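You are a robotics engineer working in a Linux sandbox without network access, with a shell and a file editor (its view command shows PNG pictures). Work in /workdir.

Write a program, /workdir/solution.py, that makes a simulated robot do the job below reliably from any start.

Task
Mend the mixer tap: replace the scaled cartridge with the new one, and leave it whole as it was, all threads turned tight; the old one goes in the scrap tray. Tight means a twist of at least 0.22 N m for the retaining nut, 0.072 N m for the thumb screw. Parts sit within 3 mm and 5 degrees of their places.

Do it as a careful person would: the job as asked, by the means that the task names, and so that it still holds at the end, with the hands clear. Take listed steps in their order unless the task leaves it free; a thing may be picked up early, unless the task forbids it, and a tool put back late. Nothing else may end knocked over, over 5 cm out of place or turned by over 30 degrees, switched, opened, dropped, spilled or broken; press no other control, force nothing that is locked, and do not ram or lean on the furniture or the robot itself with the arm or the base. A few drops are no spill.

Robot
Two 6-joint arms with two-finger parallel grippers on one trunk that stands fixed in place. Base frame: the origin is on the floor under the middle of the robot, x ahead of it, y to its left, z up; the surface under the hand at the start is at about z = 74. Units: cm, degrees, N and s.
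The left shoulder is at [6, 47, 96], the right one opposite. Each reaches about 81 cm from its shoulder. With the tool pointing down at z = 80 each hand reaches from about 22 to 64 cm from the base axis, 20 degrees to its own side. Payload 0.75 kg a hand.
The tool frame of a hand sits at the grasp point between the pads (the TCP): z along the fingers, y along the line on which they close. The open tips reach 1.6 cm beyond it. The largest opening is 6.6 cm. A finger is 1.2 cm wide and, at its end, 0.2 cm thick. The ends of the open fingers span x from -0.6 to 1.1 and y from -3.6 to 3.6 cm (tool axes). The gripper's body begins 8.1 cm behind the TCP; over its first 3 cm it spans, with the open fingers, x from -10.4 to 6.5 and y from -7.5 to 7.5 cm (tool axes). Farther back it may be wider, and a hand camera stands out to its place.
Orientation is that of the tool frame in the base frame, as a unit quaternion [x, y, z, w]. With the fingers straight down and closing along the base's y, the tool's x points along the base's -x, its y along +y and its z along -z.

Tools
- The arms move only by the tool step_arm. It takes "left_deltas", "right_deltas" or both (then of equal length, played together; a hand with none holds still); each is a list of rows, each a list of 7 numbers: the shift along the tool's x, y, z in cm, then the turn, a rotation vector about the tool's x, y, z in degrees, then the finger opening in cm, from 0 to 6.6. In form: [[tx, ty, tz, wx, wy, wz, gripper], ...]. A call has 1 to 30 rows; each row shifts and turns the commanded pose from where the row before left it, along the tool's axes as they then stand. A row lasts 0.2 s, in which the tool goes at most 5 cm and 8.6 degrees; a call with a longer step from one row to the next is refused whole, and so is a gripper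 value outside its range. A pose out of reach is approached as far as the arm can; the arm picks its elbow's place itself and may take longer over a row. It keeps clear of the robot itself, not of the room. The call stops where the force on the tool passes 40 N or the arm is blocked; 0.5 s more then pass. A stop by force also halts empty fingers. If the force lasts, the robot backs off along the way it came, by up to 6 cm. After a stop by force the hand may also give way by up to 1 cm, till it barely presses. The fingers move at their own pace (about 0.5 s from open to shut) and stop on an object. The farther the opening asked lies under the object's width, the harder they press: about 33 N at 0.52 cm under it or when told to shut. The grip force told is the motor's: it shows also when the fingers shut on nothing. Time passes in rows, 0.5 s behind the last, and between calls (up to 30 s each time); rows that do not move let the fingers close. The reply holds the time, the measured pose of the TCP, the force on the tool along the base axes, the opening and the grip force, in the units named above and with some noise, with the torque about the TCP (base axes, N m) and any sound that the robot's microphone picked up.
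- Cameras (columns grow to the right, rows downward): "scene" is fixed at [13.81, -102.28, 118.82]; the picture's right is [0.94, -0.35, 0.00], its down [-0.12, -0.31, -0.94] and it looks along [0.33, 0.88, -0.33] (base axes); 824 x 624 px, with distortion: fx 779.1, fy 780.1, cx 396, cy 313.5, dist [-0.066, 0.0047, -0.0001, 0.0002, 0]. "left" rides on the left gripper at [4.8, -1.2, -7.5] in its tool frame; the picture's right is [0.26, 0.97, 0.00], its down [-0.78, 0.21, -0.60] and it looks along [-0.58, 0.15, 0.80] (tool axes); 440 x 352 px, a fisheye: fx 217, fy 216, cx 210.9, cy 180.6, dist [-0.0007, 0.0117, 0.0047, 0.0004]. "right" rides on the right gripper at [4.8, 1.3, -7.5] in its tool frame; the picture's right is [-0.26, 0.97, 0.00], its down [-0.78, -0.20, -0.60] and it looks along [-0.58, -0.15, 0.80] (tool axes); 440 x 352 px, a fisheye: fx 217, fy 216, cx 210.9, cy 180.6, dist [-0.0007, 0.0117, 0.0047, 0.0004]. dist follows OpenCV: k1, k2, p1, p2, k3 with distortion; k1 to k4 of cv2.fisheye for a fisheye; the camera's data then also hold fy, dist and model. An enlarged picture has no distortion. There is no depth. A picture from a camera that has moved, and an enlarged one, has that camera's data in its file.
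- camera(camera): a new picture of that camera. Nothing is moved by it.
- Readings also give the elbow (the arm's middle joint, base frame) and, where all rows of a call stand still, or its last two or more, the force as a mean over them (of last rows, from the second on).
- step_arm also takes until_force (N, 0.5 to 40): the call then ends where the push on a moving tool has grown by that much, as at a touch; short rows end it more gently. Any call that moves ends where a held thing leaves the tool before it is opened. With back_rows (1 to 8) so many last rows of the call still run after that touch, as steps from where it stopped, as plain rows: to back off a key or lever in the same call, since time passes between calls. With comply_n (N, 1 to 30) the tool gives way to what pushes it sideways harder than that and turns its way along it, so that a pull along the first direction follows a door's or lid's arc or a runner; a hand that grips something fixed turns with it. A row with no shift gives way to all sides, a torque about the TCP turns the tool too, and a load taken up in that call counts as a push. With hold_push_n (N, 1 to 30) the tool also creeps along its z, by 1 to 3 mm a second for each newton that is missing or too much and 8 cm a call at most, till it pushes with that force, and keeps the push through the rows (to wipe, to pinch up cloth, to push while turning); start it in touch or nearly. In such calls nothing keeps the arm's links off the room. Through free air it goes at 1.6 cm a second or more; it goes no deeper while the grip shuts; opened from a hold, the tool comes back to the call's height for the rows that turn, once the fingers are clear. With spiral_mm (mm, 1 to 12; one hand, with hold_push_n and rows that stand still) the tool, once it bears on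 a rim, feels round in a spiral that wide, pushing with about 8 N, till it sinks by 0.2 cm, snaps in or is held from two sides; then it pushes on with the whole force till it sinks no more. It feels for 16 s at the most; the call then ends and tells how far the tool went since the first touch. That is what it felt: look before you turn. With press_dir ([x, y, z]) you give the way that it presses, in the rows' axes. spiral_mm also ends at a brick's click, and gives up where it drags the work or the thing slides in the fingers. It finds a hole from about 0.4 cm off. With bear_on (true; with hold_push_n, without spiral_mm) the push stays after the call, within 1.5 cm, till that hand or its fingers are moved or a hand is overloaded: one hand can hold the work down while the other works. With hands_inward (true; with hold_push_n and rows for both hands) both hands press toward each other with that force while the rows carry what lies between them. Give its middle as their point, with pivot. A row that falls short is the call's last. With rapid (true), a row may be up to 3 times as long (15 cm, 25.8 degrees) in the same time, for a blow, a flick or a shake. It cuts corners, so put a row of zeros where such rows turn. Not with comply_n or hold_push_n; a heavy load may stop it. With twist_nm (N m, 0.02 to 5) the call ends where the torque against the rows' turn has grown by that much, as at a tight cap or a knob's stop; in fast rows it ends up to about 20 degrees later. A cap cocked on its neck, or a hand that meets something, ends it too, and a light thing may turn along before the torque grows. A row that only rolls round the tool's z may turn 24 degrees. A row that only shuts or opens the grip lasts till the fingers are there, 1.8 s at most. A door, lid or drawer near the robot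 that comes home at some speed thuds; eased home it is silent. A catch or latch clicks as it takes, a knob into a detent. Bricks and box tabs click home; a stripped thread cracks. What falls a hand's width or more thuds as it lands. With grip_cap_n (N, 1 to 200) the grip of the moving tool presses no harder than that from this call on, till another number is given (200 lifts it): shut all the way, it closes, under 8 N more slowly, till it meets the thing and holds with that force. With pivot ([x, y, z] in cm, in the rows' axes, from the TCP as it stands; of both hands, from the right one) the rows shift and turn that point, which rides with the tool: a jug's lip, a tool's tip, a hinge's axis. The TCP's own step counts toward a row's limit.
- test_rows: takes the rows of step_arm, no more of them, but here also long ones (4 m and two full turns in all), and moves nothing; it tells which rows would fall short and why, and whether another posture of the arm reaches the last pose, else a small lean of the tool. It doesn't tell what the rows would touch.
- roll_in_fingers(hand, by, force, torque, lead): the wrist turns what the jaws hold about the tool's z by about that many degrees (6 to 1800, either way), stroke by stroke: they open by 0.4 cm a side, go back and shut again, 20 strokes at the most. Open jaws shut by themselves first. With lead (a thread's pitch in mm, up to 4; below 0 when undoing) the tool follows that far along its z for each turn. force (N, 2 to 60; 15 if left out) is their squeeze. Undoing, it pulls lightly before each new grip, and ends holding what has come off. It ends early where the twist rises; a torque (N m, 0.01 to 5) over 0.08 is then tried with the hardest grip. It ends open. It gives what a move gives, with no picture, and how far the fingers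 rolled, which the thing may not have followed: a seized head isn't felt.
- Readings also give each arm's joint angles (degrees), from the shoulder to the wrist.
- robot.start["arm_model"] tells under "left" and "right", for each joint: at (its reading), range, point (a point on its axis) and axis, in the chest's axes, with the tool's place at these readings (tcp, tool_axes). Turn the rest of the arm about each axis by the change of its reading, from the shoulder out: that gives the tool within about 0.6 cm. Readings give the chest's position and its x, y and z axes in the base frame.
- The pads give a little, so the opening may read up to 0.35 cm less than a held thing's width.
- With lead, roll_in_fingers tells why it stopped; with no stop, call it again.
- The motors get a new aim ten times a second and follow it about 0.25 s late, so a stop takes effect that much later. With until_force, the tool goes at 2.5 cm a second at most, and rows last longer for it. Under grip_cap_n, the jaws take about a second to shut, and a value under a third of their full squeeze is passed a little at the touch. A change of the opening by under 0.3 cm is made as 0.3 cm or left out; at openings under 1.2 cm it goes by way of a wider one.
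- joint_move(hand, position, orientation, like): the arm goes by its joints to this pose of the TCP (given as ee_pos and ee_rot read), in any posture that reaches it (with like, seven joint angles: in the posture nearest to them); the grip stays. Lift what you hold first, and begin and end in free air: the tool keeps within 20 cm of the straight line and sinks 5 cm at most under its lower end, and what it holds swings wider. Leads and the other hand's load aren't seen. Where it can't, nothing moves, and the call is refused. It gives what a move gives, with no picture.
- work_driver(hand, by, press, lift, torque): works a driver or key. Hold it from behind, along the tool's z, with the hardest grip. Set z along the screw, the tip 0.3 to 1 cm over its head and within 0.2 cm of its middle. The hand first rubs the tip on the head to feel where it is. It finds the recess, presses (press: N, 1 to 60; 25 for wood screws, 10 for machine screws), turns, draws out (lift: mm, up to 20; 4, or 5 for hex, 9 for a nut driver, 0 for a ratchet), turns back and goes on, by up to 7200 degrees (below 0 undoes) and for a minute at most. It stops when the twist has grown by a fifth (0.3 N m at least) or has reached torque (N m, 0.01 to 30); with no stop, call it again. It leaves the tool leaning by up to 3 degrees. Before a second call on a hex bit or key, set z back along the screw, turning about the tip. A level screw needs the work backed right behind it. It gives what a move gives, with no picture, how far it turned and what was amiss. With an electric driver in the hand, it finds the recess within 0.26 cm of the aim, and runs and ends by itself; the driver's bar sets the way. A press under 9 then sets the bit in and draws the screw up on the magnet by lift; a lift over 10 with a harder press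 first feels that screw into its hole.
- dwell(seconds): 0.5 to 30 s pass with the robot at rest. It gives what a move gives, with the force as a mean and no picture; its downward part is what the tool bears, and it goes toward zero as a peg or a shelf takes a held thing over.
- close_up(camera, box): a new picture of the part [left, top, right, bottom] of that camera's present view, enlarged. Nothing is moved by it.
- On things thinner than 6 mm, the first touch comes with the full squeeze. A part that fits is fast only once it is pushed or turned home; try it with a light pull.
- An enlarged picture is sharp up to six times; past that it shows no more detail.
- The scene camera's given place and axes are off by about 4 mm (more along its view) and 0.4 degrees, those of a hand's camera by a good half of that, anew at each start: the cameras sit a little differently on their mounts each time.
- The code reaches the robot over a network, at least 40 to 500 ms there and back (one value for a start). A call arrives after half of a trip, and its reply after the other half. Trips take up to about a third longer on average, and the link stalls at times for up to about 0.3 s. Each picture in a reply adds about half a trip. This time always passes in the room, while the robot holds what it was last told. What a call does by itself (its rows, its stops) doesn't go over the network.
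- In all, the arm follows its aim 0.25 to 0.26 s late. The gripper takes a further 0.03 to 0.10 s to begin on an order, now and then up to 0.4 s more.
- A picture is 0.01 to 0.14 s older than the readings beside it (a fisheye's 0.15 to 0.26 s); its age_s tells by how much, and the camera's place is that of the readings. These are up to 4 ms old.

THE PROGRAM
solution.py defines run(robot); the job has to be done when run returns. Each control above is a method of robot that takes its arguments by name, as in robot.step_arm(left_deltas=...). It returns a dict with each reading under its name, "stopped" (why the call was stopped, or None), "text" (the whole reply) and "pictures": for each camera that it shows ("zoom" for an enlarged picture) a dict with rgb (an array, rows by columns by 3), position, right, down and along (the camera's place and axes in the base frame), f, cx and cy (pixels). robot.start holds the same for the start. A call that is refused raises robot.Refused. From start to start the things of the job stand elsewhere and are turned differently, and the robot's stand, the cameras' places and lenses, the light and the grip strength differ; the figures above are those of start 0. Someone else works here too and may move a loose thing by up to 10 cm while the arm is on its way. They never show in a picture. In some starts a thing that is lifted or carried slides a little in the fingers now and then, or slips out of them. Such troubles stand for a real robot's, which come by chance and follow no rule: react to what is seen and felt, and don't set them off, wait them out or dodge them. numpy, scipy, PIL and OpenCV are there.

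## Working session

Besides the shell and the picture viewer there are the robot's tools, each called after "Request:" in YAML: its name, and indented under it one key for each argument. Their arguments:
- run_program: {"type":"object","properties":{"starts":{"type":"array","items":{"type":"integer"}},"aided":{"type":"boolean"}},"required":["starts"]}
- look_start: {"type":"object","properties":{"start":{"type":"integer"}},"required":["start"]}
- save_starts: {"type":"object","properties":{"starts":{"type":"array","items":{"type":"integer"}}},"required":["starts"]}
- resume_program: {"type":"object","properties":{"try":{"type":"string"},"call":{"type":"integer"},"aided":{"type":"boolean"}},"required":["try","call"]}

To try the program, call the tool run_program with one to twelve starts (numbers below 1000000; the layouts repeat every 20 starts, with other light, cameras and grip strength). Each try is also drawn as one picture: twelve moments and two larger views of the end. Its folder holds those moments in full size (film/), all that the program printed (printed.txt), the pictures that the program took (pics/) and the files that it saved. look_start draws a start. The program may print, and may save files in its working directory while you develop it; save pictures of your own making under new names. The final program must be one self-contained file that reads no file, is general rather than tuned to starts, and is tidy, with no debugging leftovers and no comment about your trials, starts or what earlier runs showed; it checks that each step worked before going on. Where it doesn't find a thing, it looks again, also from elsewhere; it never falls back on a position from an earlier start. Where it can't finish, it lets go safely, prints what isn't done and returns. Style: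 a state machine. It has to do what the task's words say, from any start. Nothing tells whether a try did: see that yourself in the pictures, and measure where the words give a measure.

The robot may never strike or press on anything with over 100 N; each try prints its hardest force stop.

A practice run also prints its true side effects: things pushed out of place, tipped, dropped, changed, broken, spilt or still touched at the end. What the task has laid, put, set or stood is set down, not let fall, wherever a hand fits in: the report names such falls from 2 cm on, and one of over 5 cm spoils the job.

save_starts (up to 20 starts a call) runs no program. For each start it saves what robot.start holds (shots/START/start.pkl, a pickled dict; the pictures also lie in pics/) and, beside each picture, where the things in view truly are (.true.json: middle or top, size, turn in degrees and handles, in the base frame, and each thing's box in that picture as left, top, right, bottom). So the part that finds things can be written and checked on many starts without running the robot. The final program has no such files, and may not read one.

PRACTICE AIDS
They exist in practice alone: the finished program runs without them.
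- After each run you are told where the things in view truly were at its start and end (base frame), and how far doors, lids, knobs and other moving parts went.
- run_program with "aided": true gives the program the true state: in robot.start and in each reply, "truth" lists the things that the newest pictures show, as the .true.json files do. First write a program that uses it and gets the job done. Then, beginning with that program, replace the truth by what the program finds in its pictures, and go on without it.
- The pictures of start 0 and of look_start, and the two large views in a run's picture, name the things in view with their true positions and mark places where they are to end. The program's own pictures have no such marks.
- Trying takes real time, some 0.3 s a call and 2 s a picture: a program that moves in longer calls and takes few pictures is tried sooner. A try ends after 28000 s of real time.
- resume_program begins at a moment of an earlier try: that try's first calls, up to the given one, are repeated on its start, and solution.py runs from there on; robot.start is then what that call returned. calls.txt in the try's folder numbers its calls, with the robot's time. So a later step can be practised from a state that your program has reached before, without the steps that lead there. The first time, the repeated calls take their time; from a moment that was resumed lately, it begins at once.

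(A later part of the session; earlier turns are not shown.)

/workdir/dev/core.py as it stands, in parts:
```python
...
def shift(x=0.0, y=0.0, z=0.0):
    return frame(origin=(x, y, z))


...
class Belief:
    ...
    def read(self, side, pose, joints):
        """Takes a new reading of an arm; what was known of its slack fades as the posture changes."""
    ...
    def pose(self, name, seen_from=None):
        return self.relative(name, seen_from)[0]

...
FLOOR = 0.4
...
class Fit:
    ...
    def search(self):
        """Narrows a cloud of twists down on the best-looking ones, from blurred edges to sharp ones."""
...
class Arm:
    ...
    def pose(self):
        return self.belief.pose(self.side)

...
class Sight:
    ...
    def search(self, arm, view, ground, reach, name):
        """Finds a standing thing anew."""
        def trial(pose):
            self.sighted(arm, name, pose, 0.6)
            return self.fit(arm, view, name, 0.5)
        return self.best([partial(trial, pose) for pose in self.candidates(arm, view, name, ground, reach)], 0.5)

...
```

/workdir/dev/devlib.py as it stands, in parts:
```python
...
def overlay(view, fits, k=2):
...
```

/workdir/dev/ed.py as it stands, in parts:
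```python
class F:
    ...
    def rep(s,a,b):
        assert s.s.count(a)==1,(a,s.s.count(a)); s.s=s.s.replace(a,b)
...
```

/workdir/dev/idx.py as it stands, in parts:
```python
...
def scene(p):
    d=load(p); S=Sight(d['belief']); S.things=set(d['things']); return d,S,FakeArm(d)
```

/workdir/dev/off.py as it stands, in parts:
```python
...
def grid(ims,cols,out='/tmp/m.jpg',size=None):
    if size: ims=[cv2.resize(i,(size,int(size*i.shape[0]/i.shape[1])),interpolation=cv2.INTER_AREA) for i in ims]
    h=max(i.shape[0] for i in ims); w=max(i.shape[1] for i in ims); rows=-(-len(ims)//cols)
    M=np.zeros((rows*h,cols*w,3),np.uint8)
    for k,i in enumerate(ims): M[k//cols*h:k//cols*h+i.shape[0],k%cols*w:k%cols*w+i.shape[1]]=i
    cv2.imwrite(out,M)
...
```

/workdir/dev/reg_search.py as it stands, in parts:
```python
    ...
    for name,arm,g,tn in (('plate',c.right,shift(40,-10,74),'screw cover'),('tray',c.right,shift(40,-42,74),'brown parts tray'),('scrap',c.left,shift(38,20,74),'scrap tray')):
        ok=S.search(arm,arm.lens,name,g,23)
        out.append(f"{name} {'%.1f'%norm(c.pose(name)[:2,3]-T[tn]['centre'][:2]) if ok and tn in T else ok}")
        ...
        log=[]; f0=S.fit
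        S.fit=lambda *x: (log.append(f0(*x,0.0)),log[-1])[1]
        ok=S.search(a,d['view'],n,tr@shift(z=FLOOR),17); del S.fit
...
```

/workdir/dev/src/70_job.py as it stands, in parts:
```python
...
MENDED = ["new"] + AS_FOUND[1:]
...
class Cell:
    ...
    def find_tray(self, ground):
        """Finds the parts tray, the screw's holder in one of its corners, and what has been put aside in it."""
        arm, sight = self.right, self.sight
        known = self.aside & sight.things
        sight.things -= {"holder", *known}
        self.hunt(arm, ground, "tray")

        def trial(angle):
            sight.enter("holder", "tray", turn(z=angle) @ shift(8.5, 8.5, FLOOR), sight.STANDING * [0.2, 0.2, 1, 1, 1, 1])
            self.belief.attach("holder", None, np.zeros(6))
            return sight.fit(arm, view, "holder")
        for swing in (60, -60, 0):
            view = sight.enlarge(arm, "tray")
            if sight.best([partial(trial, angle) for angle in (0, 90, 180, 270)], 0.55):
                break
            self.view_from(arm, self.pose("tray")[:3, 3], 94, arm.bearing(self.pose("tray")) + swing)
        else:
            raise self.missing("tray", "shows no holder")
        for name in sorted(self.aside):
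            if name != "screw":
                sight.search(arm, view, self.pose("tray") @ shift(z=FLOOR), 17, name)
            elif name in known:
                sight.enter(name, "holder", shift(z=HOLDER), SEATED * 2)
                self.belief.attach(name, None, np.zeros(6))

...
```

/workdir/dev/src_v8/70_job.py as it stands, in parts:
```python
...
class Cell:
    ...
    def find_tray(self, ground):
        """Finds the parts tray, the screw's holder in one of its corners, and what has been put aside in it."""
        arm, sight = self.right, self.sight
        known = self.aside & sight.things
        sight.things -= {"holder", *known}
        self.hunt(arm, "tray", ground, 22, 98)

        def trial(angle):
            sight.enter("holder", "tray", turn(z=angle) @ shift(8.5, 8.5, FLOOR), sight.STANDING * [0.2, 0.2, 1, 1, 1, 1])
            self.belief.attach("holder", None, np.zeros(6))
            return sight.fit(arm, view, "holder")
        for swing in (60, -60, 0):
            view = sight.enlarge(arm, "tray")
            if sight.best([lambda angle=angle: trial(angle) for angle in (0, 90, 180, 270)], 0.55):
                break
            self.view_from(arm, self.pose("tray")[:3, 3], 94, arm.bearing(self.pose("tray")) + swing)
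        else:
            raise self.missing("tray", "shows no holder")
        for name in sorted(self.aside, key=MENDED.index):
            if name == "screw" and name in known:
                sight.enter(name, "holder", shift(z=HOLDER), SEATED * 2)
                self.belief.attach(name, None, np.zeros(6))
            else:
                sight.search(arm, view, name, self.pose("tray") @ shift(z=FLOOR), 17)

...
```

```bash
cd /workdir/dev; cat src/30_shapes.py; cat idx.py; tail -30 /tmp/ev_id.txt
```

```text
# ---------------------------------------------------------------- shapes

ANY = (0.0, 0.0, 0.0)
COOL = (-1.0, 0.0, 1.0)
RED = (1.0, -1.0, 0.0)
BRASS = (0.5, 0.5, -1.0)
BROWN = (1.5, -2.3, 0.5)
DARK = (-0.33, -0.33, -0.33)


def prism(outline, bottom, top):
    return [(x, y, z) for x, y in outline for z in (bottom, top)]


def oblong(half_x, half_y, y=0.0):
    return [(-half_x, y - half_y), (half_x, y - half_y), (half_x, y + half_y), (-half_x, y + half_y)]


def ring(radius, count=24):
    angles = np.arange(count) * 2 * np.pi / count
    return radius * np.c_[np.cos(angles), np.sin(angles)]


def tinted(rows, tint):
    """Edge points, with that tint for those of unknown look."""
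    return np.c_[rows[:, :9], np.where(rows[:, 9:].any(axis=1)[:, None], rows[:, 9:], tint)]


class Shape:
    """The edges that a thing shows and the convex solids that it hides others with, in its own frame.

    An edge point is a row of place, direction, outward side and tint: the mix of log colours in which the
    inside is stronger than the outside, or ANY for an edge of unknown look. The thing looks the same after a
    turn by `period` degrees (0: after any turn), and is told from what it stands on by its marked edges.
    A `rough` shape is so many times less exact than the others.
    """
    rest = np.eye(4)    # where the frame of the upright thing lies in this one

    def __init__(self, period=0, rough=1.0):
        self.period, self.rough = period, rough
        self.rows, self.marked, self.walls, self.solids, self.corners = [], [], [], [], np.zeros((0, 3))

    def solid(self, points):
        self.solids.append(np.unique(ConvexHull(points).equations.round(6), axis=0))
        self.corners = np.vstack([self.corners, points])
        return self

    def mark(self, tint, last=1):
        """Marks the edges that were added last."""
        self.marked += [tinted(rows, tint) for rows in self.rows[-last:]]
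        return self

    def marks(self, eye):
        return np.vstack(self.marked)

    def line(self, a, b, outward, tint=ANY, step=0.2):
        self.rows.append(self.segment(a, b, outward, tint, step))
        return self

    @staticmethod
    def segment(a, b, outward, tint, step):
        a, b = np.array(a, float), np.array(b, float)
        count = max(2, int(norm(b - a) / step))
        along = (np.arange(count)[:, None] + 1) / (count + 1)
        return np.c_[a + (b - a) * along, np.tile(np.r_[(b - a) / norm(b - a), outward, tint], (count, 1))]

    def loop(self, outline, z, tint=ANY, step=0.2, corner=0.0):
        for a, b in zip(np.array(outline), np.roll(outline, -1, axis=0)):
            x, y = along = (b - a) / norm(b - a)
            self.line((*(a + corner * along), z), (*(b - corner * along), z), (y, -x, 0), tint, step)
        return self

    def circle(self, radius, z, tint=ANY, centre=(0, 0), face=0):
        unit = ring(1.0, int(np.clip(radius * 30, 16, 60)))
        zero = np.zeros(len(unit))
        self.rows.append(np.c_[centre + radius * unit, zero + z, -unit[:, 1], unit[:, 0], zero, unit, zero + face,
                               np.tile(tint, (len(unit), 1))])
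        return self

    def round(self, bottom, top, radius, top_radius=None, tint=None):
        """A cylinder or cone about the z axis; with a tint, its outline counts as an edge."""
        top_radius = top_radius or radius
        if tint is not None:
            self.walls.append((bottom, top, radius, top_radius, tint))
        return self.solid([(*p, bottom) for p in ring(radius)] + [(*p, top) for p in ring(top_radius)])

    def edges(self, eye):
        rows = list(self.rows)
        for bottom, top, radius, top_radius, tint in self.walls:
            reach = radius + (top_radius - radius) * (eye[2] - bottom) / (top - bottom)
            if abs(reach) < norm(eye[:2]):
                for side in (-1, 1):
                    angle = np.arctan2(eye[1], eye[0]) + side * np.arccos(reach / norm(eye[:2]))
                    out = np.array([np.cos(angle), np.sin(angle)])
                    rows.append(self.segment((*out * radius, bottom), (*out * top_radius, top), (*out, 0), tint, 0.15))
        return np.vstack(rows)

    def distance(self, points, most=4.0):
        points = points[np.all((points > self.corners.min(axis=0) - most) & (points < self.corners.max(axis=0) + most), axis=1)]
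        return min((points @ planes[:, :3].T + planes[:, 3]).max(axis=1).min(initial=most) for planes in self.solids)

    def hides(self, points, eye, margin):
        hidden = np.zeros(len(points), bool)
        for planes in self.solids:
            height = points @ planes[:, :3].T + planes[:, 3] - margin
            rate = (eye - points) @ planes[:, :3].T + 1e-12
            crossing = -height / rate
            enter = np.where(rate < 0, crossing, 0).max(axis=1)
            hidden |= np.maximum(enter, 0) < np.minimum(np.where(rate > 0, crossing, 1).min(axis=1), 1)
        return hidden


class Tipped(Shape):
    """A shape that has fallen over toward +y by `tilt` degrees, with the point `middle` cm up its axis over the origin."""

    def __init__(self, whole, tilt, middle, tint):
        super().__init__(360 if tilt % 180 else whole.period, 2)
        rest = turn(x=-tilt) @ shift(z=-middle)
        self.whole, self.tint, self.rest = whole, tint, shift(z=-apply(rest, whole.corners)[:, 2].min()) @ rest
        self.corners, self.solids = apply(self.rest, whole.corners), [planes @ invert(self.rest) for planes in whole.solids]

    def marks(self, eye):
        rows = self.edges(eye)
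        return tinted(rows[self.on_outline(rows, eye)], self.tint)

    def on_outline(self, rows, eye):
        return ~self.hides(2 * (rows[:, :3] + 0.05 * rows[:, 6:9]) - eye, eye, 0)

    def edges(self, eye):
        """The edges of the whole shape; tinted ones only where they stand against the ground."""
        rows, axes = self.whole.edges(apply(invert(self.rest), eye)), self.rest[:3, :3].T
        rows = np.c_[apply(self.rest, rows[:, :3]), rows[:, 3:6] @ axes, rows[:, 6:9] @ axes, rows[:, 9:]]
        return rows[self.on_outline(rows, eye) | ~rows[:, 9:].any(axis=1)]


def finger_shape(width):
    shape = Shape()
    for side in (-1, 1):
        def at(x, y, z):
            return x, side * (width / 2 + y), z
        shape.solid([at(x, y, z) for z, xs, ys in ((1.6, (-0.15, 0.87), (0, 0.25)), (-1.5, (-1.25, 1.45), (0.25, 1.55)),
                                                   (-6, (-2.8, 2.3), (0.6, 3.5))) for x in xs for y in ys])
        shape.line(at(0.863, 0.274, 1.4), at(1.447, 1.545, -1.5), (1, side, 0), DARK)
        if width > 3.7:
            shape.line(at(0.05, 0, 1.6), at(0.7, 0, 1.6), (0, -side, 0.3), DARK, 0.1)
            shape.line(at(-0.268, 0.025, 1.3), at(-1.238, 0.293, -1.5), (-0.3, -side, 0), DARK)
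    return shape


@cache
def hand_points(width):
    """Points on the fingers as they begin to shut, on the camera, the gripper's body and the wrist."""
    fingers = np.reshape([finger_shape(width - shut).corners for shut in (0, 0.7, 1.3)], (6, 3, 4, 3))
    between = (fingers[:, 1:] + fingers[:, :-1]) / 2
    body = [(x, y, z - 1.5 * (x < -6)) for x in np.linspace(-10.4, 6.5, 7) for y in np.linspace(-7.5, 7.5, 6) for z in (-8.1, -11)]
    camera = prism([(x, y) for x in (3.5, 6.5) for y in (-3, 0, 3)], -8, -6.6)
    wrist = prism(ring(4.5, 8), -14, -18) + prism(ring(4.5, 8), -21, -24)
    return np.vstack([fingers.reshape(-1, 3), between.reshape(-1, 3), body, camera, wrist])


def tray_shape(half_x, half_y, height, period, tint, mark):
    shape = Shape(period, 10).loop(oblong(half_x, half_y), height - 0.2, tint, 0.5, 1.8).mark(mark, 4)
    for side in (-1, 1):
        shape.solid(prism([(side * x, y) for x in (half_x - 0.4, half_x - 0.1) for y in (-half_y, half_y)], 0, height - 0.2))
        shape.solid(prism([(x, side * y) for y in (half_y - 0.4, half_y - 0.1) for x in (-half_x, half_x)], 0, height - 0.2))
    return shape


def tap_shape(rough):
    shape = Shape(180, rough).loop(oblong(8.0, 7.5), 0.37, COOL, 0.3).mark(COOL, 4).solid(prism(oblong(7.9, 7.4), 0, 0.3))
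    shape.solid(prism(oblong(4.7, 3.7), 0.4, 4.2)).round(4, 12.3, 2.52)
    return shape.solid(prism(oblong(1.7, 5.8, -5.8), 6, 10.5)) if rough == 1 else shape


def lever_shape():
    shape = Shape(360).round(0, 2.2, 2.05, 1.97).solid([(x, y, z + rise) for x in (-1.1, 1.1) for z in (1.4, 1.95)
                                                        for y, rise in ((-1.5, 0), (-8.7, 0.75))])
    for side in (-1, 1):
        shape.line((side * 1.15, -2.4, 2), (side * 1.04, -6.5, 2.4), (side, 0, 0))
    shape.circle(1.96, 2.2).mark(COOL, 3)
    return shape.circle(0.28, 2.27).circle(0.225, 2.15, COOL, (0.5, -3.07)).circle(0.225, 2.15, RED, (-0.5, -3.07))


def cartridge_shape(tint, mark):
    shape = Shape(180).round(0, 3.35, 1.74, tint=tint).circle(1.74, 3.35).circle(1.74, 0.05, tint).mark(mark, 2)
    shape.round(3.35, 4.72, 1.195, tint=ANY).circle(1.195, 3.5).circle(1.195, 4.72).mark(np.negative(mark))
    shape.loop(oblong(0.27, 0.27), 6.55, DARK, 0.1).mark(DARK, 4)
    shape.solid(prism(oblong(0.5, 0.5), 4.7, 6.55)).loop(oblong(0.5, 0.5), 6.6, ANY, 0.1).loop(oblong(0.5, 0.5), 4.72, ANY, 0.1)
    for side in (-1, 1):
        shape.solid(prism([(side * x, y) for x in (1.65, 2.0) for y in (-0.38, 0.38)], 2.7, 3.45))
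        shape.line((side * 2.0, -0.38, 3.45), (side * 2.0, 0.38, 3.45), (side, 0, 0), ANY, 0.05).mark(mark)
        shape.line((side * 1.65, -0.38, 3.45), (side * 1.65, 0.38, 3.45), (-side, 0, 0), ANY, 0.08)
        for y in (-0.38, 0.38):
            shape.line((side * 1.7, y, 3.45), (side * 2.0, y, 3.45), (0, np.sign(y), 0), ANY, 0.05)
    return shape


def whole_lever():
    shape = Shape(360).round(0, 2.2, 2.05, tint=ANY).circle(2.08, 0, face=-1).circle(2.0, 2.15, face=1).circle(0.74, 0, face=-1)
    shape.solid([(x, y, z + rise) for z in (1.5, 1.95) for y, rise, half in ((-1.5, 0, 1.05), (-8.7, 0.85, 0.9))
                 for x in (-half, half)])
    for side in (-1, 1):
        shape.line((side * 1.12, -2.4, 1.66), (side * 0.95, -8.2, 2.48), (side, 0, 0))
    return shape.line((-0.5, -8.74, 2.5), (0.5, -8.74, 2.5), (0, -1, 0), step=0.1)


def whole_cartridge(tint):
    shape = Shape().round(0, 3.35, 1.74, tint=tint).round(3.35, 4.72, 1.195, tint=ANY).round(4.72, 6.6, 0.6)
    return shape.circle(1.74, 0, tint, face=-1).circle(1.74, 3.35, face=1).circle(1.195, 4.72, face=1)


def whole_screw():
    shape = Shape().round(0, 0.82, 0.79, tint=BRASS).round(-0.98, 0, 0.2, tint=BRASS)
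    return shape.circle(0.79, 0, BRASS, face=-1).circle(0.79, 0.82, BRASS, face=1).circle(0.2, -0.98, face=-1)


def skirt(mouth, radius, height, tint):
    """The wall of a cap that is open below."""
    shape = Shape().circle(radius, 0, face=-1).circle(mouth, 0.12).circle(radius, height, face=1)
    shape.walls.append((0, height, radius, radius, tint))
    for sector in zip(ring(1.0, 16), np.roll(ring(1.0, 16), 1, axis=0)):
        shape.solid(prism([*np.multiply(sector, mouth + 0.07), *np.multiply(sector, radius)], 0, height))
    return shape


WHOLE_NUT = skirt(2.03, 2.33, 1.55, BRASS).round(1.3, 1.55, 2.2).circle(1.27, 1.3).circle(1.27, 1.55)
WHOLE_DOME = skirt(2.45, 2.63, 1.65, ANY).round(2.55, 2.65, 2.13).circle(1.32, 2.6).circle(2.13, 2.52, face=1)
WHOLE_COVER = skirt(0.86, 1.18, 1.28, ANY).round(1.05, 1.38, 1.0).circle(0.84, 1.05)

TABLE_Z = 74.0
NEAR_X, FAR_X = 21.0, 58.0    # the free strip of the table
FLOOR = 0.4

SHAPES = {
    "plate": tap_shape(10),
    "tap": tap_shape(1),
    "neck": Shape().round(0, 0.9, 2.0).circle(2.63, 0).circle(2.025, 0.9, BRASS),
    "tray": tray_shape(12.6, 12.6, 1.6, 90, ANY, BROWN),
    "holder": Shape().round(0, 1.3, 1.2, tint=COOL).circle(1.2, 1.3, COOL).circle(1.2, 0, COOL).circle(0.24, 1.2, DARK),
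    "scrap": tray_shape(7.5, 6, 3, 180, RED, RED),
    "cover": Shape().round(0, 1.28, 1.195, 1.165, ANY).circle(1.165, 1.28).mark(COOL).circle(1.195, 0),
    "screw": Shape().round(0, 0.77, 0.79, tint=BRASS).circle(0.79, 0.77).mark(BRASS).circle(0.69, 0.9),
    "lever": lever_shape(),
    "dome": (Shape().round(0, 1.65, 2.64).round(1.65, 2.52, 2.64, 2.13)
             .circle(2.64, 1.65).circle(2.13, 2.52).mark(COOL).circle(1.32, 2.7)),
    "nut": Shape().round(0, 1.6, 2.33).circle(2.33, 1.6).mark(BRASS).circle(1.27, 1.6).mark(DARK),
    "old": cartridge_shape(ANY, BRASS),
    "new": cartridge_shape(COOL, COOL),
    "old on its side": Tipped(whole_cartridge(BRASS), 90, 4.5, ANY),
    "new on its side": Tipped(whole_cartridge(COOL), 90, 4.5, ANY),
    "nut on edge": Tipped(WHOLE_NUT, 90, 0.8, BRASS),
    "nut on its head": Tipped(WHOLE_NUT, 180, 0, BRASS),
    "dome on edge": Tipped(WHOLE_DOME, 90, 0.9, COOL),
    "dome on its head": Tipped(WHOLE_DOME, 180, 0, COOL),
    "cover on edge": Tipped(WHOLE_COVER, 90, 0.75, DARK),
    "cover on its head": Tipped(WHOLE_COVER, 180, 0, COOL),
    "lever on end": Tipped(whole_lever(), 90, 1.1, COOL),
    "lever on its back": Tipped(whole_lever(), 177, 1.1, COOL),
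    "screw on its tip": Tipped(whole_screw(), 0, 0.5, BRASS),
    "screw aslant": Tipped(whole_screw(), 58, 0.5, BRASS),
    "screw on its side": Tipped(whole_screw(), 90, 0.5, BRASS),
    "screw on its head": Tipped(whole_screw(), 180, 0.5, BRASS),
}
exec(open('/workdir/dev/off.py').read())
import re,collections
def index(batch,starts):
    out=[]
    for s in starts:
        cache={}
        for l in open(f'/workdir/runs/{batch}_start{s}/log.txt'):
            m=re.match(r'\[(\d+) (\d+)s\]    fit (\w+) (OK|FAIL) n (\d+) share ([\d. ]+) sur ([\d.]+) \[(.*)\]',l)
            if not m: continue
            n=int(m[1]); name=m[3]; p=f'{batch}_start{s}/{n:03d}.pkl'
            if n not in cache:
                try: d=load(p); cache={n:(d['belief'].parent,d['things'])}
                except AssertionError: continue
            if name not in cache[n][1]: continue
            par=cache[n][0].get(name)
            out.append(dict(p=p,name=name,ctx='hand' if par in('right','left') else 'tap' if par=='tap' else 'free',ok=m[4]=='OK',n=int(m[5]),share=max(map(float,m[6].split()))))
    return out
class FakeArm:
    def __init__(s,d): s.side=d['side']; s.eye=s.side+' eye'; s.width=d['width']
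def scene(p):
    d=load(p); S=Sight(d['belief']); S.things=set(d['things']); return d,S,FakeArm(d)
72/502 ident nut t17  none  true: - | other: 0.00 on its head d1.8 t180 | 1 2s
72/504 ident nut t17  none  true: - | other: 0.00  d2.5 t0 | 1 2s
72/589 ident old t90  OK    true: 5.40 on its side d1.1 t89 | other: 1.02 on its side d4.2 t92 | 5 6s
72/591 ident old t90  OK    true: 5.58 on its side d0.7 t89 | other: 0.00 on its side d3.3 t90 | 4 4s
73/53 ident new t90  OK    true: 4.69 on its side d0.3 t91 | other: 0.00 on its side d2.9 t83 | 8 8s
73/99 ident new t0  OK    true: 13.13  d0.3 t0 | other: 0.00 on its side d2.0 t90 | 8 8s
73/201 ident screw t180  OK    true: 1.44 on its head d0.3 t171 | other: 0.00 on its side d0.5 t90 | 12 9s
73/269 ident lever t0  OK    true: 7.91  d0.2 t6 | other: 0.00 on its back d0.5 t163 | 12 11s
73/569 ident old t0  OK    true: 3.59  d1.6 t2 | other: 0.00 on its side d3.9 t90 | 8 8s
74/64 ident cover t0  OK    true: 3.68  d0.1 t7 | other: 0.00 on its head d0.5 t180 | 7 7s
74/139 ident screw t180  OK    true: 0.51 on its head d0.2 t165 | other: 0.00 on its side d0.2 t90 | 12 10s
74/416 ident lever t0  none  true: - | other: - | 0 1s
74/475 ident dome t0  OK    true: 6.98  d0.3 t2 | other: 0.00 on its head d1.6 t180 | 8 10s
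74/545 ident nut t0  OK    true: 8.19  d0.3 t0 | other: 0.00 on its head d0.4 t179 | 12 11s
74/577 ident old t0  OK    true: 3.85  d1.1 t1 | other: 0.00 on its side d1.9 t90 | 8 10s
75/48 ident new t0  OK    true: 13.28  d0.5 t0 | other: 0.00 on its side d1.9 t90 | 8 8s
75/177 ident lever t0  OK    true: 5.06  d0.4 t4 | other: 0.00 on its back d0.7 t177 | 12 12s
75/208 ident dome t27  OK    true: 2.62  d0.8 t25 | other: 0.00 on its head d0.5 t180 | 7 9s
75/259 ident nut t14  OK    true: 7.86  d0.7 t14 | other: 0.00 on its head d0.6 t166 | 11 13s
75/335 ident old t90  none  true: 0.00 on its side d2.1 t90 | other: 0.00 on its side d4.2 t90 | 8 10s
76/51 ident cover t0  OK    true: 5.68  d1.1 t1 | other: 0.86 on its head d1.1 t178 | 12 12s
76/120 ident screw t90  OK    true: 1.77 on its side d1.2 t84 | other: 0.00 on its head d1.3 t180 | 16 12s
76/189 ident lever t0  OK    true: 7.70  d1.0 t1 | other: 0.00 on its back d0.7 t175 | 12 10s
77/52 ident new t90  OK    true: 7.17 on its side d1.5 t91 | other: 0.57 on its side d3.0 t91 | 8 8s
77/101 ident new t0  OK    true: 14.62  d0.7 t0 | other: 0.00 on its side d1.2 t90 | 8 6s
77/198 ident screw t90  OK    true: 2.36 on its side d0.6 t85 | other: 0.00 on its head d0.8 t180 | 16 12s
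77/265 ident lever t0  OK    true: 6.12  d0.8 t1 | other: 3.35 on its back d0.5 t167 | 12 11s
77/352 ident nut t167  OK    true: 3.69 on its head d0.6 t170 | other: 0.56  d0.6 t14 | 12 12s
77/388 ident old t90  OK    true: 4.85 on its side d1.2 t91 | other: 0.00 on its side d2.9 t91 | 8 10s
Counter({'OK': 59, 'none': 6, 'near': 4})
```

```bash
cd /workdir/dev; sed -i 's/S.search(arm,arm.lens,name,g,23)/S.search(arm,arm.lens,g,23,name)/; s/S.search(a,d\[.view.\],n,tr@shift(z=FLOOR),17)/S.search(a,d["view"],tr@shift(z=FLOOR),17,n)/; s/f0(\*x,0.0)/f0(*x[:3],0.0)/' reg_search.py; cat off.py devlib.py; (timeout 500 python3 reg_search.py a > /tmp/reg_a.txt 2>&1 &  timeout 500 python3 reg_search.py b > /tmp/reg_b.txt 2>&1; wait); cat /tmp/reg_a.txt /tmp/reg_b.txt
```

```text
import glob,os
STATE=''
exec(open('/workdir/dev/core.py').read()); exec(open('/workdir/dev/devlib.py').read())
def load(p):
    f=[x for x in glob.glob('/workdir/runs/'+p) if x.endswith('.pkl')]; assert len(f)==1,(p,f)
    return loads(open(f[0],'rb').read())
def grid(ims,cols,out='/tmp/m.jpg',size=None):
    if size: ims=[cv2.resize(i,(size,int(size*i.shape[0]/i.shape[1])),interpolation=cv2.INTER_AREA) for i in ims]
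    h=max(i.shape[0] for i in ims); w=max(i.shape[1] for i in ims); rows=-(-len(ims)//cols)
    M=np.zeros((rows*h,cols*w,3),np.uint8)
    for k,i in enumerate(ims): M[k//cols*h:k//cols*h+i.shape[0],k%cols*w:k%cols*w+i.shape[1]]=i
    cv2.imwrite(out,M)
def rect(view,pose,z,half,n=560,c=(0,0),step=.5):
    """top view of plane z of a frame (pose in camera frame)"""
    u=(np.arange(n)+.5)/n*2*half-half; X,Y=np.meshgrid(u+c[0],-u+c[1]); P=np.stack([X,Y,X*0+z],-1)
    im=np.ascontiguousarray(view.sample(view.project(apply(pose,P)),view.rgb)[:,:,::-1])
    im=(255*(im/255)**.7).astype(np.uint8)
    for g in np.arange(-12,12,step):
        for h in np.arange(-12,12,step):
            a,b=(g-c[0]+half)/2/half*n,(half-h+c[1])/2/half*n
            if 0<a<n and 0<b<n: cv2.circle(im,(int(a),int(b)),2 if g==0 or h==0 else 1,(0,255,0) if g%1==0 and h%1==0 else (255,0,255),-1)
    return im
def adjust(make,p0,items,free,iters=6,show=True,extra=None):
    """items: (view, pose in cam, cov, blockers)"""
    p=dict(p0); poses=[it[1] for it in items]; fits=[]
    for it in range(iters):
        n=len(free); H=np.diag([1/.15**2]*n); g=-H@np.array([p[k]-p0[k] for k in free]); fits=[]
        for v,M,C,bl in items:
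            f=Fit(v,make(**p),M,C,bl); fits.append(f)
            if f.share<.3: continue
            pose=M@from_twist(f.twist); eye=invert(pose)[:3,3]; rows=make(**p).edges(eye); at,normal,tint,motion=f.trace()
            allp=v.project(apply(pose,rows[:,:3])); idx=np.array([np.argmin(np.abs(allp-a).sum(1)) for a in at])
            steps=np.arange(-3,3.1,.25); look=v.edginess(at[:,None]+normal[:,None]*steps[:,None],normal,tint,1.0,True)
            k=look.argmax(1); r=steps[k]; w=np.tanh(np.maximum(look.max(1),0)/.03)*(k>0)*(k<len(steps)-1)/(1+r**2)*min(1,100/len(at))
            J=[]
            for key in free:
                r2=make(**{**p,key:p[key]+1e-4}).edges(eye)
                J.append(((v.project(apply(pose,r2[idx,:3]))-at)*normal).sum(1)/1e-4 if len(r2)==len(rows) else 0*r)
            J=np.array(J).T; A=np.einsum('ni,nij->nj',normal,motion); S=np.linalg.inv(f.prior)
            Haa=A.T*w@A+S; Hap=A.T*w@J; ga=A.T@(w*r)-S@f.twist
            H+=J.T*w@J-Hap.T@np.linalg.solve(Haa,Hap); g+=J.T@(w*r)-Hap.T@np.linalg.solve(Haa,ga)
        d=np.linalg.solve(H,g)
        for k,x in zip(free,d): p[k]+=x*1.3
    print({k:(round(float(p[k]),3),round(float(s),3)) for k,s in zip(free,np.sqrt(np.diag(np.linalg.inv(H))))})
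    for f in fits: print('  n',f.count,'share %.2f'%f.share,f.count and 'sur %.1f'%f.surprise,f.twist)
    return p,[overlay(it[0],[f],1) for it,f in zip(items,fits)]
import pickle, base64, zlib, io, sys, time, copy
np.set_printoptions(precision=2, suppress=True, linewidth=200)
class Link:
    """counts calls and logs them"""
    def __init__(s, robot, n=0):
        s.robot, s.n, s.start, s.Refused, s.t = robot, n, robot.start, robot.Refused, 0
        s.truth = {}; s.last = {}; s.logf = open('calls_log.txt', 'w'); s.pic=None
        s.note(robot.start)
    def note(s, r):
        s.fresh = {t['name']: t for t in r.get('truth', []) or []}; s.truth.update(s.fresh)
        s.last.update({k: v for k, v in r.items() if k != 'pictures'})
        s.t = r.get('time_s', s.t)
        if r.get('pictures'): s.pic=list(r['pictures'].values())[0]
    def __getattr__(s, name):
        if name.startswith('__'): raise AttributeError(name)
        def f(**k):
            s.n += 1
            r = getattr(s.robot, name)(**k); s.note(r)
            kk = {a: (len(b), np.round(np.sum(b, 0)[:6], 2).tolist(), b[-1][6]) if a.endswith('deltas') else b for a, b in k.items()}
            h = 'left' if 'left_deltas' in k or k.get('hand') == 'left' else 'right'
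            extra = [l for l in r['text'].split('\n') if not l.startswith(('left_', 'right_', 'time_s', 'chest', 'right j', 'left j', 'truth'))] if name not in ('camera', 'close_up') else ''
            print(s.n, s.t, name, kk, '->', *[r.get(h + x) for x in ('_ee_pos', '_force', '_ft_torque', '_width', '_grasp_force') if h + x in r], extra or '', file=s.logf, flush=True)
            return r
        return f
class _P(pickle.Pickler):
    def persistent_id(s, o):
        if isinstance(o, Link): return 'link'
        if isinstance(o, type) and globals().get(o.__name__) is o: return 'cls:' + o.__name__
def dumps(o):
    b = io.BytesIO(); _P(b).dump(o); return zlib.compress(b.getvalue())
def loads(b, link=None):
    class U(pickle.Unpickler):
        def persistent_load(s, i): return link if i == 'link' else globals()[i[4:]]
    return U(io.BytesIO(zlib.decompress(b))).load()
def _view_get(s): return {k: v for k, v in s.__dict__.items() if k not in ('log', 'light', 'blurred')}
def _view_set(s, d): s.__dict__.update(d); s.light = s.rgb.astype(np.float32) + 12; s.blurred = {}
View.__getstate__, View.__setstate__ = _view_get, _view_set
def overlay(view, fits, k=2):
    im = cv2.resize(view.rgb[:, :, ::-1], None, fx=k, fy=k, interpolation=cv2.INTER_CUBIC)
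    def dot(u, c, r=14):
        if np.abs(u).max() < 3000: cv2.circle(im, tuple(((u + .5) * k * 16 - 8).astype(int).tolist()), r, c, -1, cv2.LINE_AA, 4)
    for f in fits:
        if not f.count: continue
        at = f.trace()[0]
        for i, u in enumerate(at): dot(u, (0, 255, 0) if len(f.good) == len(at) and f.good[i] else (255, 0, 255) if len(f.good) == len(at) else (255, 255, 0), 14)
    return im
0 plate 1.8 tray 1.5 scrap 2.6 2
1 plate 4.8 tray True scrap 1.1 5
2 plate 1.4 tray True scrap 2.1 8
3 plate 1.7 tray 1.3 scrap 2.7 11
4 plate 1.7 tray 1.4 scrap 1.0 14
5 plate 0.5 tray 1.8 scrap 1.9 18
6 plate 2.0 tray True scrap 2.2 21
7 plate 0.4 tray 1.4 scrap 0.4 24
8 plate 0.7 tray 1.0 scrap 0.6 27
9 plate 2.4 tray 2.7 scrap 2.0 31
10 plate 1.1 tray 2.0 scrap 1.5 34
11 plate 1.9 tray 1.1 scrap 1.8 37
12 plate 0.4 tray 0.4 scrap 1.0 40
13 plate 0.7 tray 0.7 scrap 2.2 43
14 plate 0.3 tray 1.5 scrap 1.3 45
15 plate 2.2 tray True scrap 1.6 47
16 plate 2.2 tray True scrap 1.8 50
17 plate 1.1 tray 2.4 scrap 2.1 52
18 plate 1.6 tray 2.7 scrap 1.2 55
19 plate 0.7 tray 1.0 scrap 1.6 58
019_start1/022.pkl new 1.0 [0.68 0.64 0.57 0.68]
019_start10/022.pkl new 0.2 [0.65 0.91 0.76 0.71]
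019_start11/022.pkl new 0.2 [0.79 0.59 0.66 0.77]
019_start13/022.pkl new 0.4 [0.64 0.83 0.63 0.68]
019_start14/022.pkl new 0.4 [0.84 0.61 0.6  0.67]
019_start2/022.pkl new 0.1 [0.86 0.61 0.63 0.67]
019_start3/022.pkl new 0.1 [0.87 0.65 0.62 0.69]
019_start3/301.pkl new 0.2 [0.69 0.84 0.69 0.66] nut 0.1 [0.98 0.29 0.16 0.64] dome 0.1 [0.72 0.27 0.15 0.07] lever 0.1 [0.8  0.32 0.48 0.45] cover 0.1 [0.76 0.71]
019_start5/022.pkl new 0.3 [0.63 0.8  0.66 0.67]
019_start6/022.pkl new 0.1 [0.87 0.59 0.64 0.63]
019_start6/291.pkl new 0.3 [0.73 0.61 0.53 0.62] nut 0.1 [0.97 0.36 0.42 0.83] dome 0.2 [0.84 0.42 0.11 0.08] lever 0.1 [0.83 0.31 0.47 0.22] cover 13.1 [0.71 0.75]
019_start6/338.pkl nut 0.1 [0.99 0.33 0.89 0.82] dome 0.2 [0.87 0.35 0.04 0.1 ] lever 0.1 [0.86 0.34 0.51 0.17] cover 0.1 [0.72]
019_start6/340.pkl nut 0.1 [1.   0.89 0.9  0.39] dome 0.2 [0.86 0.3 ] lever NO [0.44 0.26 0.32 0.27] cover 0.1 [0.77 0.38 0.34 0.44]
019_start6/342.pkl nut 0.1 [0.99 0.3  0.94 0.86] dome 0.2 [0.88 0.37 0.12 0.36] lever 0.1 [0.74 0.26 0.42 0.27] cover 0.2 [0.81 0.78 0.73 0.75]
019_start6/359.pkl nut 0.1 [0.98 0.36 0.86 0.95] dome 0.3 [0.86 0.31 0.1  0.12] lever 0.2 [0.87 0.31 0.25 0.16] cover 0.0 [0.68]
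019_start7/022.pkl new 0.1 [0.84 0.58 0.62 0.71]
019_start8/022.pkl new 0.3 [0.79 0.63 0.64 0.67]
019_start9/022.pkl new 0.1 [0.68 0.88 0.63 0.61]
```

```bash
cd /workdir/dev; cat > /tmp/r1.py <<'E'
exec(open('/workdir/dev/idx.py').read())
NAMES = dict(old='scaled cartridge', new='new cartridge', nut='retaining nut', dome='dome shroud', lever='mixer lever', cover='screw cover',tray='brown parts tray',scrap='scrap tray')
ims=[]
for p,n in (('019_start6/291.pkl','cover'),('019_start6/340.pkl','lever'),('019_start1/022.pkl','new')):
    d,S,a=scene(p); b=S.belief; tr=b.pose('tray'); S.things-={n}; print(S.things)
    fits=[]; m0=S.measure
    def m(*x):
        f=m0(*x[:3],0.0); fits.append(f); print(n,b.pose(n)[:3,3],f and (f.share,f.count,f.surprise)); return f
    S.measure=m
    S.search(a,d['view'],tr@shift(z=FLOOR),17,n); print(d['truth'][NAMES[n]]['centre'])
    ims.append(overlay(d['view'],[f for f in fits if f],1))
grid(ims,3)
E
python3 /tmp/r1.py
```

```text
{'scrap', 'tray', 'old', 'neck', 'tap'}
cover [ 34.92 -38.41  74.4 ] (np.float64(0.5774647887323944), 71, np.float64(0.48966915791250093))
cover [ 34.93 -38.4   74.4 ] (np.float64(0.6197183098591549), 71, np.float64(2.1882125822246796))
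cover [ 37.49 -34.63  74.4 ] (np.float64(0.7101449275362319), 69, np.float64(0.44445967080771))
cover [ 41.94 -48.15  74.4 ] (np.float64(0.6714285714285714), 70, np.float64(3.830221843981274))
[36.7, -35.4, 75.1]
{'scrap', 'old', 'tray', 'new', 'neck', 'tap'}
lever [ 42.67 -42.11  74.4 ] (np.float64(0.4552238805970149), 134, np.float64(1.144059193055678))
lever [ 33.99 -45.25  74.4 ] (np.float64(0.3111111111111111), 135, np.float64(1.9281150940804708))
lever [ 34.41 -45.97  74.4 ] (np.float64(0.2222222222222222), 135, np.float64(1.8799305224836294))
lever [ 33.92 -46.44  74.4 ] (np.float64(0.3037037037037037), 135, np.float64(1.5150562896361515))
[42.0, -39.7, 75.9]
{'scrap', 'cover', 'neck', 'tap', 'lever', 'dome', 'tray', 'old', 'screw', 'nut'}
new [ 50.37 -62.43  74.4 ] (np.float64(0.7047619047619048), 315, np.float64(2.014452799780825))
new [ 50.45 -62.48  74.4 ] (np.float64(0.6387096774193548), 310, np.float64(0.2946247451334783))
new [ 50.36 -62.41  74.4 ] (np.float64(0.5768025078369906), 319, np.float64(0.9557771948165937))
new [ 50.42 -62.47  74.4 ] (np.float64(0.6843853820598007), 301, np.float64(0.8175953384696015))
[49.6, -63.2, 77.7]
```

View /tmp/m.jpg

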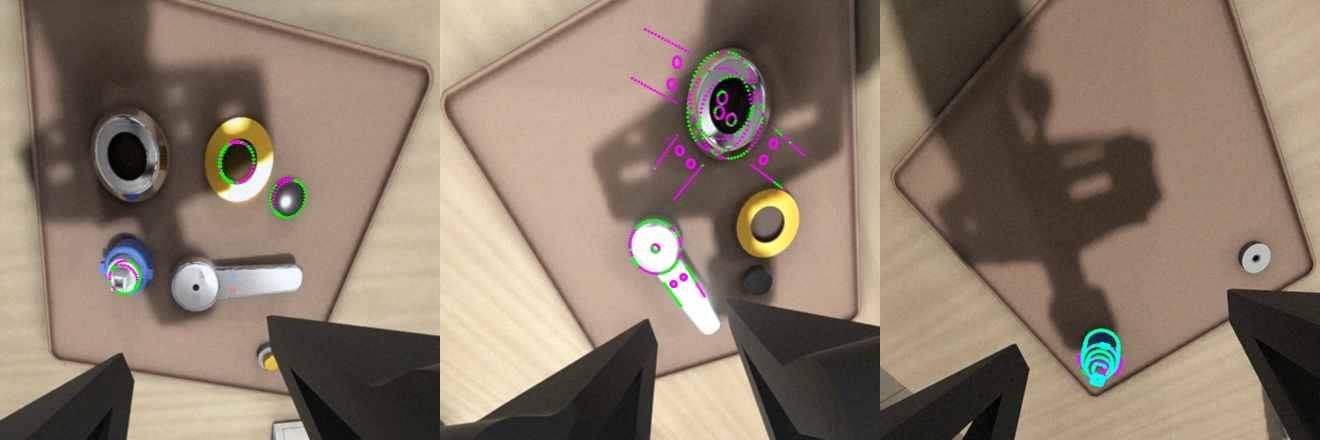

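```bash
cd /workdir/dev; python3 - <<'E'
from ed import F
with F('src/70_job.py') as f:
    f.rep("for name in sorted(self.aside):", "for name in sorted(self.aside, key=MENDED.index):")
E
ls /workdir/runs | sed 's/_start.*//' | uniq -c | tail -8; ls /workdir/runs/029_start4*/state_*tipped*; cat exp3.py; cat build.py; df -h /workdir | tail -1
```

```text
      4 024
      8 025
     12 026
     12 027
     12 028
      8 029
     12 030
     12 031
/workdir/runs/029_start40/state_074_tipped_new.bin
/workdir/runs/029_start40/state_263_tipped_lever.bin
/workdir/runs/029_start42/state_074_tipped_new.bin
/workdir/runs/029_start42/state_271_tipped_lever.bin
/workdir/runs/029_start43/state_068_tipped_new.bin
/workdir/runs/029_start43/state_295_tipped_lever.bin
/workdir/runs/029_start44/state_071_tipped_new.bin
/workdir/runs/029_start44/state_261_tipped_lever.bin
/workdir/runs/029_start45/state_074_tipped_new.bin
/workdir/runs/029_start45/state_265_tipped_lever.bin
/workdir/runs/029_start46/state_073_tipped_new.bin
/workdir/runs/029_start46/state_267_tipped_lever.bin
import os
def truth_of(cell, arm, name, tag, point):
    arm.picture(apply(invert(cell.belief.pose(arm.eye)), np.array(point) + prism(ring(6, 8), -3, 3)))
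    t = L.fresh.get(NAMES[name]); say('T', tag, name, t and (t['centre'], t['foot_top_z'], t['yaw'], t['tilt']), status(arm))
def arc(name, grip, ground, angles):
    """positions of the grip point as the thing rolls about ground's x axis"""
    corners = SHAPES[name].corners - grip
    h = np.array([-apply(turn(x=a), corners)[:, 2].min() for a in angles])
    y = grip[1] - np.r_[0, np.cumsum((h[1:] + h[:-1]) / 2 * np.radians(np.diff(angles)))]
    return apply(ground, np.c_[0 * y, y, h])
def tumble(cell, arm, name, grip, total, cap, width, low, tag):
    ground = cell.pose(name); roll = heading(ground) + 90
    if abs(arm.wrist_turn(hand_at(ground[:3, 3], roll))) > 160: roll += 180
    if name == 'new' and abs(arm.wrist_turn(hand_at(ground[:3, 3], roll))) > 160: roll += 180
    pts = arc(name, np.array(grip, float), ground, np.linspace(0, total, int(abs(total) / 5) + 1))
    tools = [hand_at(p + (0, 0, 1.15), roll) for p in pts]
    arm.opening = width + 1.6
    cell.travel(arm, shift(z=3) @ tools[0]); cell.sight.look(arm, name)
    d = cell.pose(name)[:3, 3] - ground[:3, 3]; tools = [shift(*d) @ t for t in tools]; pts = pts + d
    for rep, order in enumerate((1, -1)):
        way = tools[::order]; n = len(way); P = pts[::order]
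        arm.go(shift(z=0.2) @ way[0], pace=0.5); arm.settle(way[0], 1.6)
        arm.grip(0, grip_cap_n=cap if rep else 3); arm.send([np.zeros(6)] * 3)
        truth_of(cell, arm, name, f'{tag} {rep} gripped cap {cap if rep else 3}', P[0])
        cuts = [1, n // 4, n // 2, 3 * n // 4, n]
        for a, b in zip(cuts, cuts[1:]):
            arm.follow([shift(z=-low * min(1, i / 4, (n - 1 - i) / 4)) @ way[i] for i in range(a, b)], rest=1)
            truth_of(cell, arm, name, f'{tag} {rep} at {abs(total) * (b - 1) / (n - 1):.0f}', P[b - 1])
        arm.grip(width + 1.6, grip_cap_n=200)
        arm.go(shift(z=3) @ way[-1], pace=.8, rest=1)
        truth_of(cell, arm, name, f'{tag} {rep} released', P[-1])
        if rep == 0:
            for sw in (40, -100):
                cell.view_from(arm, P[-1], 90, -40 + sw); arm.picture(); truth_of(cell, arm, name, f'{tag} view', P[-1])
            open(f'state_{L.n:03d}_tipped_{name}.bin', 'wb').write(dumps((L.n, L.truth, J, 'resume')))
            cell.travel(arm, shift(z=3) @ way[-1])
    cell.withdraw(arm, 6)
def run(robot):
    state = begin(robot); job = J; cell = job.cell; arm = cell.right
    k = int(os.getcwd().split('start')[-1])
    cap = [1, 2, 4, 8][k % 4]; low = [0.05, 0.2][k // 4 % 2]
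    say('cap', cap, 'low', low)
    try:
        while state.__name__ != 'take_off': state = job.attempt(state)
        tray = cell.pose('tray')[:3, 3]
        cell.pick_up(arm, 'new', 0)
        cell.set_down(arm, 'new', cell.upright('new', tray + (0, 0, FLOOR), -90))
        tumble(cell, arm, 'new', (0, 0, 5.9), 88, cap, 1.0, low, 'C')
        cell.sight.things.discard('new')
        cell.belief.local['new'] = cell.belief.local['new']
        try:
            cell.find_tray(cell.last_place('tray', 0)); cell.pick_up(arm, 'new', 0)
            cell.set_down(arm, 'new', cell.upright('new', tray + (-8, -8, FLOOR), -90))
        except Exception: cell.back_off(arm)
        for name in ('cover', 'screw'):
            job.take_off()
            if name == 'screw': job.put_aside()
            else: cell.set_down(arm, name, cell.upright(name, tray + (-8, 8, FLOOR), -90))
        job.take_off()
        cell.set_down(arm, 'lever', shift(*(tray + (0, 1, FLOOR))) @ turn(z=180))
        open(f'state_{L.n:03d}_lever_down.bin', 'wb').write(dumps((L.n, L.truth, J, 'resume')))
        tumble(cell, arm, 'lever', (0, -7.3, 2.3), -178, cap, 2.1, low, 'V')
    except Exception as e:
        say('EXC', traceback.format_exc()); print('EXC at', L.n, repr(e))
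import sys,glob,base64,os,re
# usage: build.py [tail.py [state.pkl]]
src=''.join(open(f).read() for f in sorted(glob.glob('/workdir/dev/src/*.py')))
open('/workdir/dev/core.py','w').write(src)
if len(sys.argv)>1:
    st=os.path.abspath(sys.argv[2]) if len(sys.argv)>2 else ''
    src+='\nSTATE='+repr(st)+'\n'+open('/workdir/dev/devlib.py').read()+'\n'+open(sys.argv[1]).read()
open('/workdir/solution.py','w').write(src.rstrip('\n')+'\n')
compile(src,'solution.py','exec')
/dev/vda        252G  8.9G   73G  11% /
```

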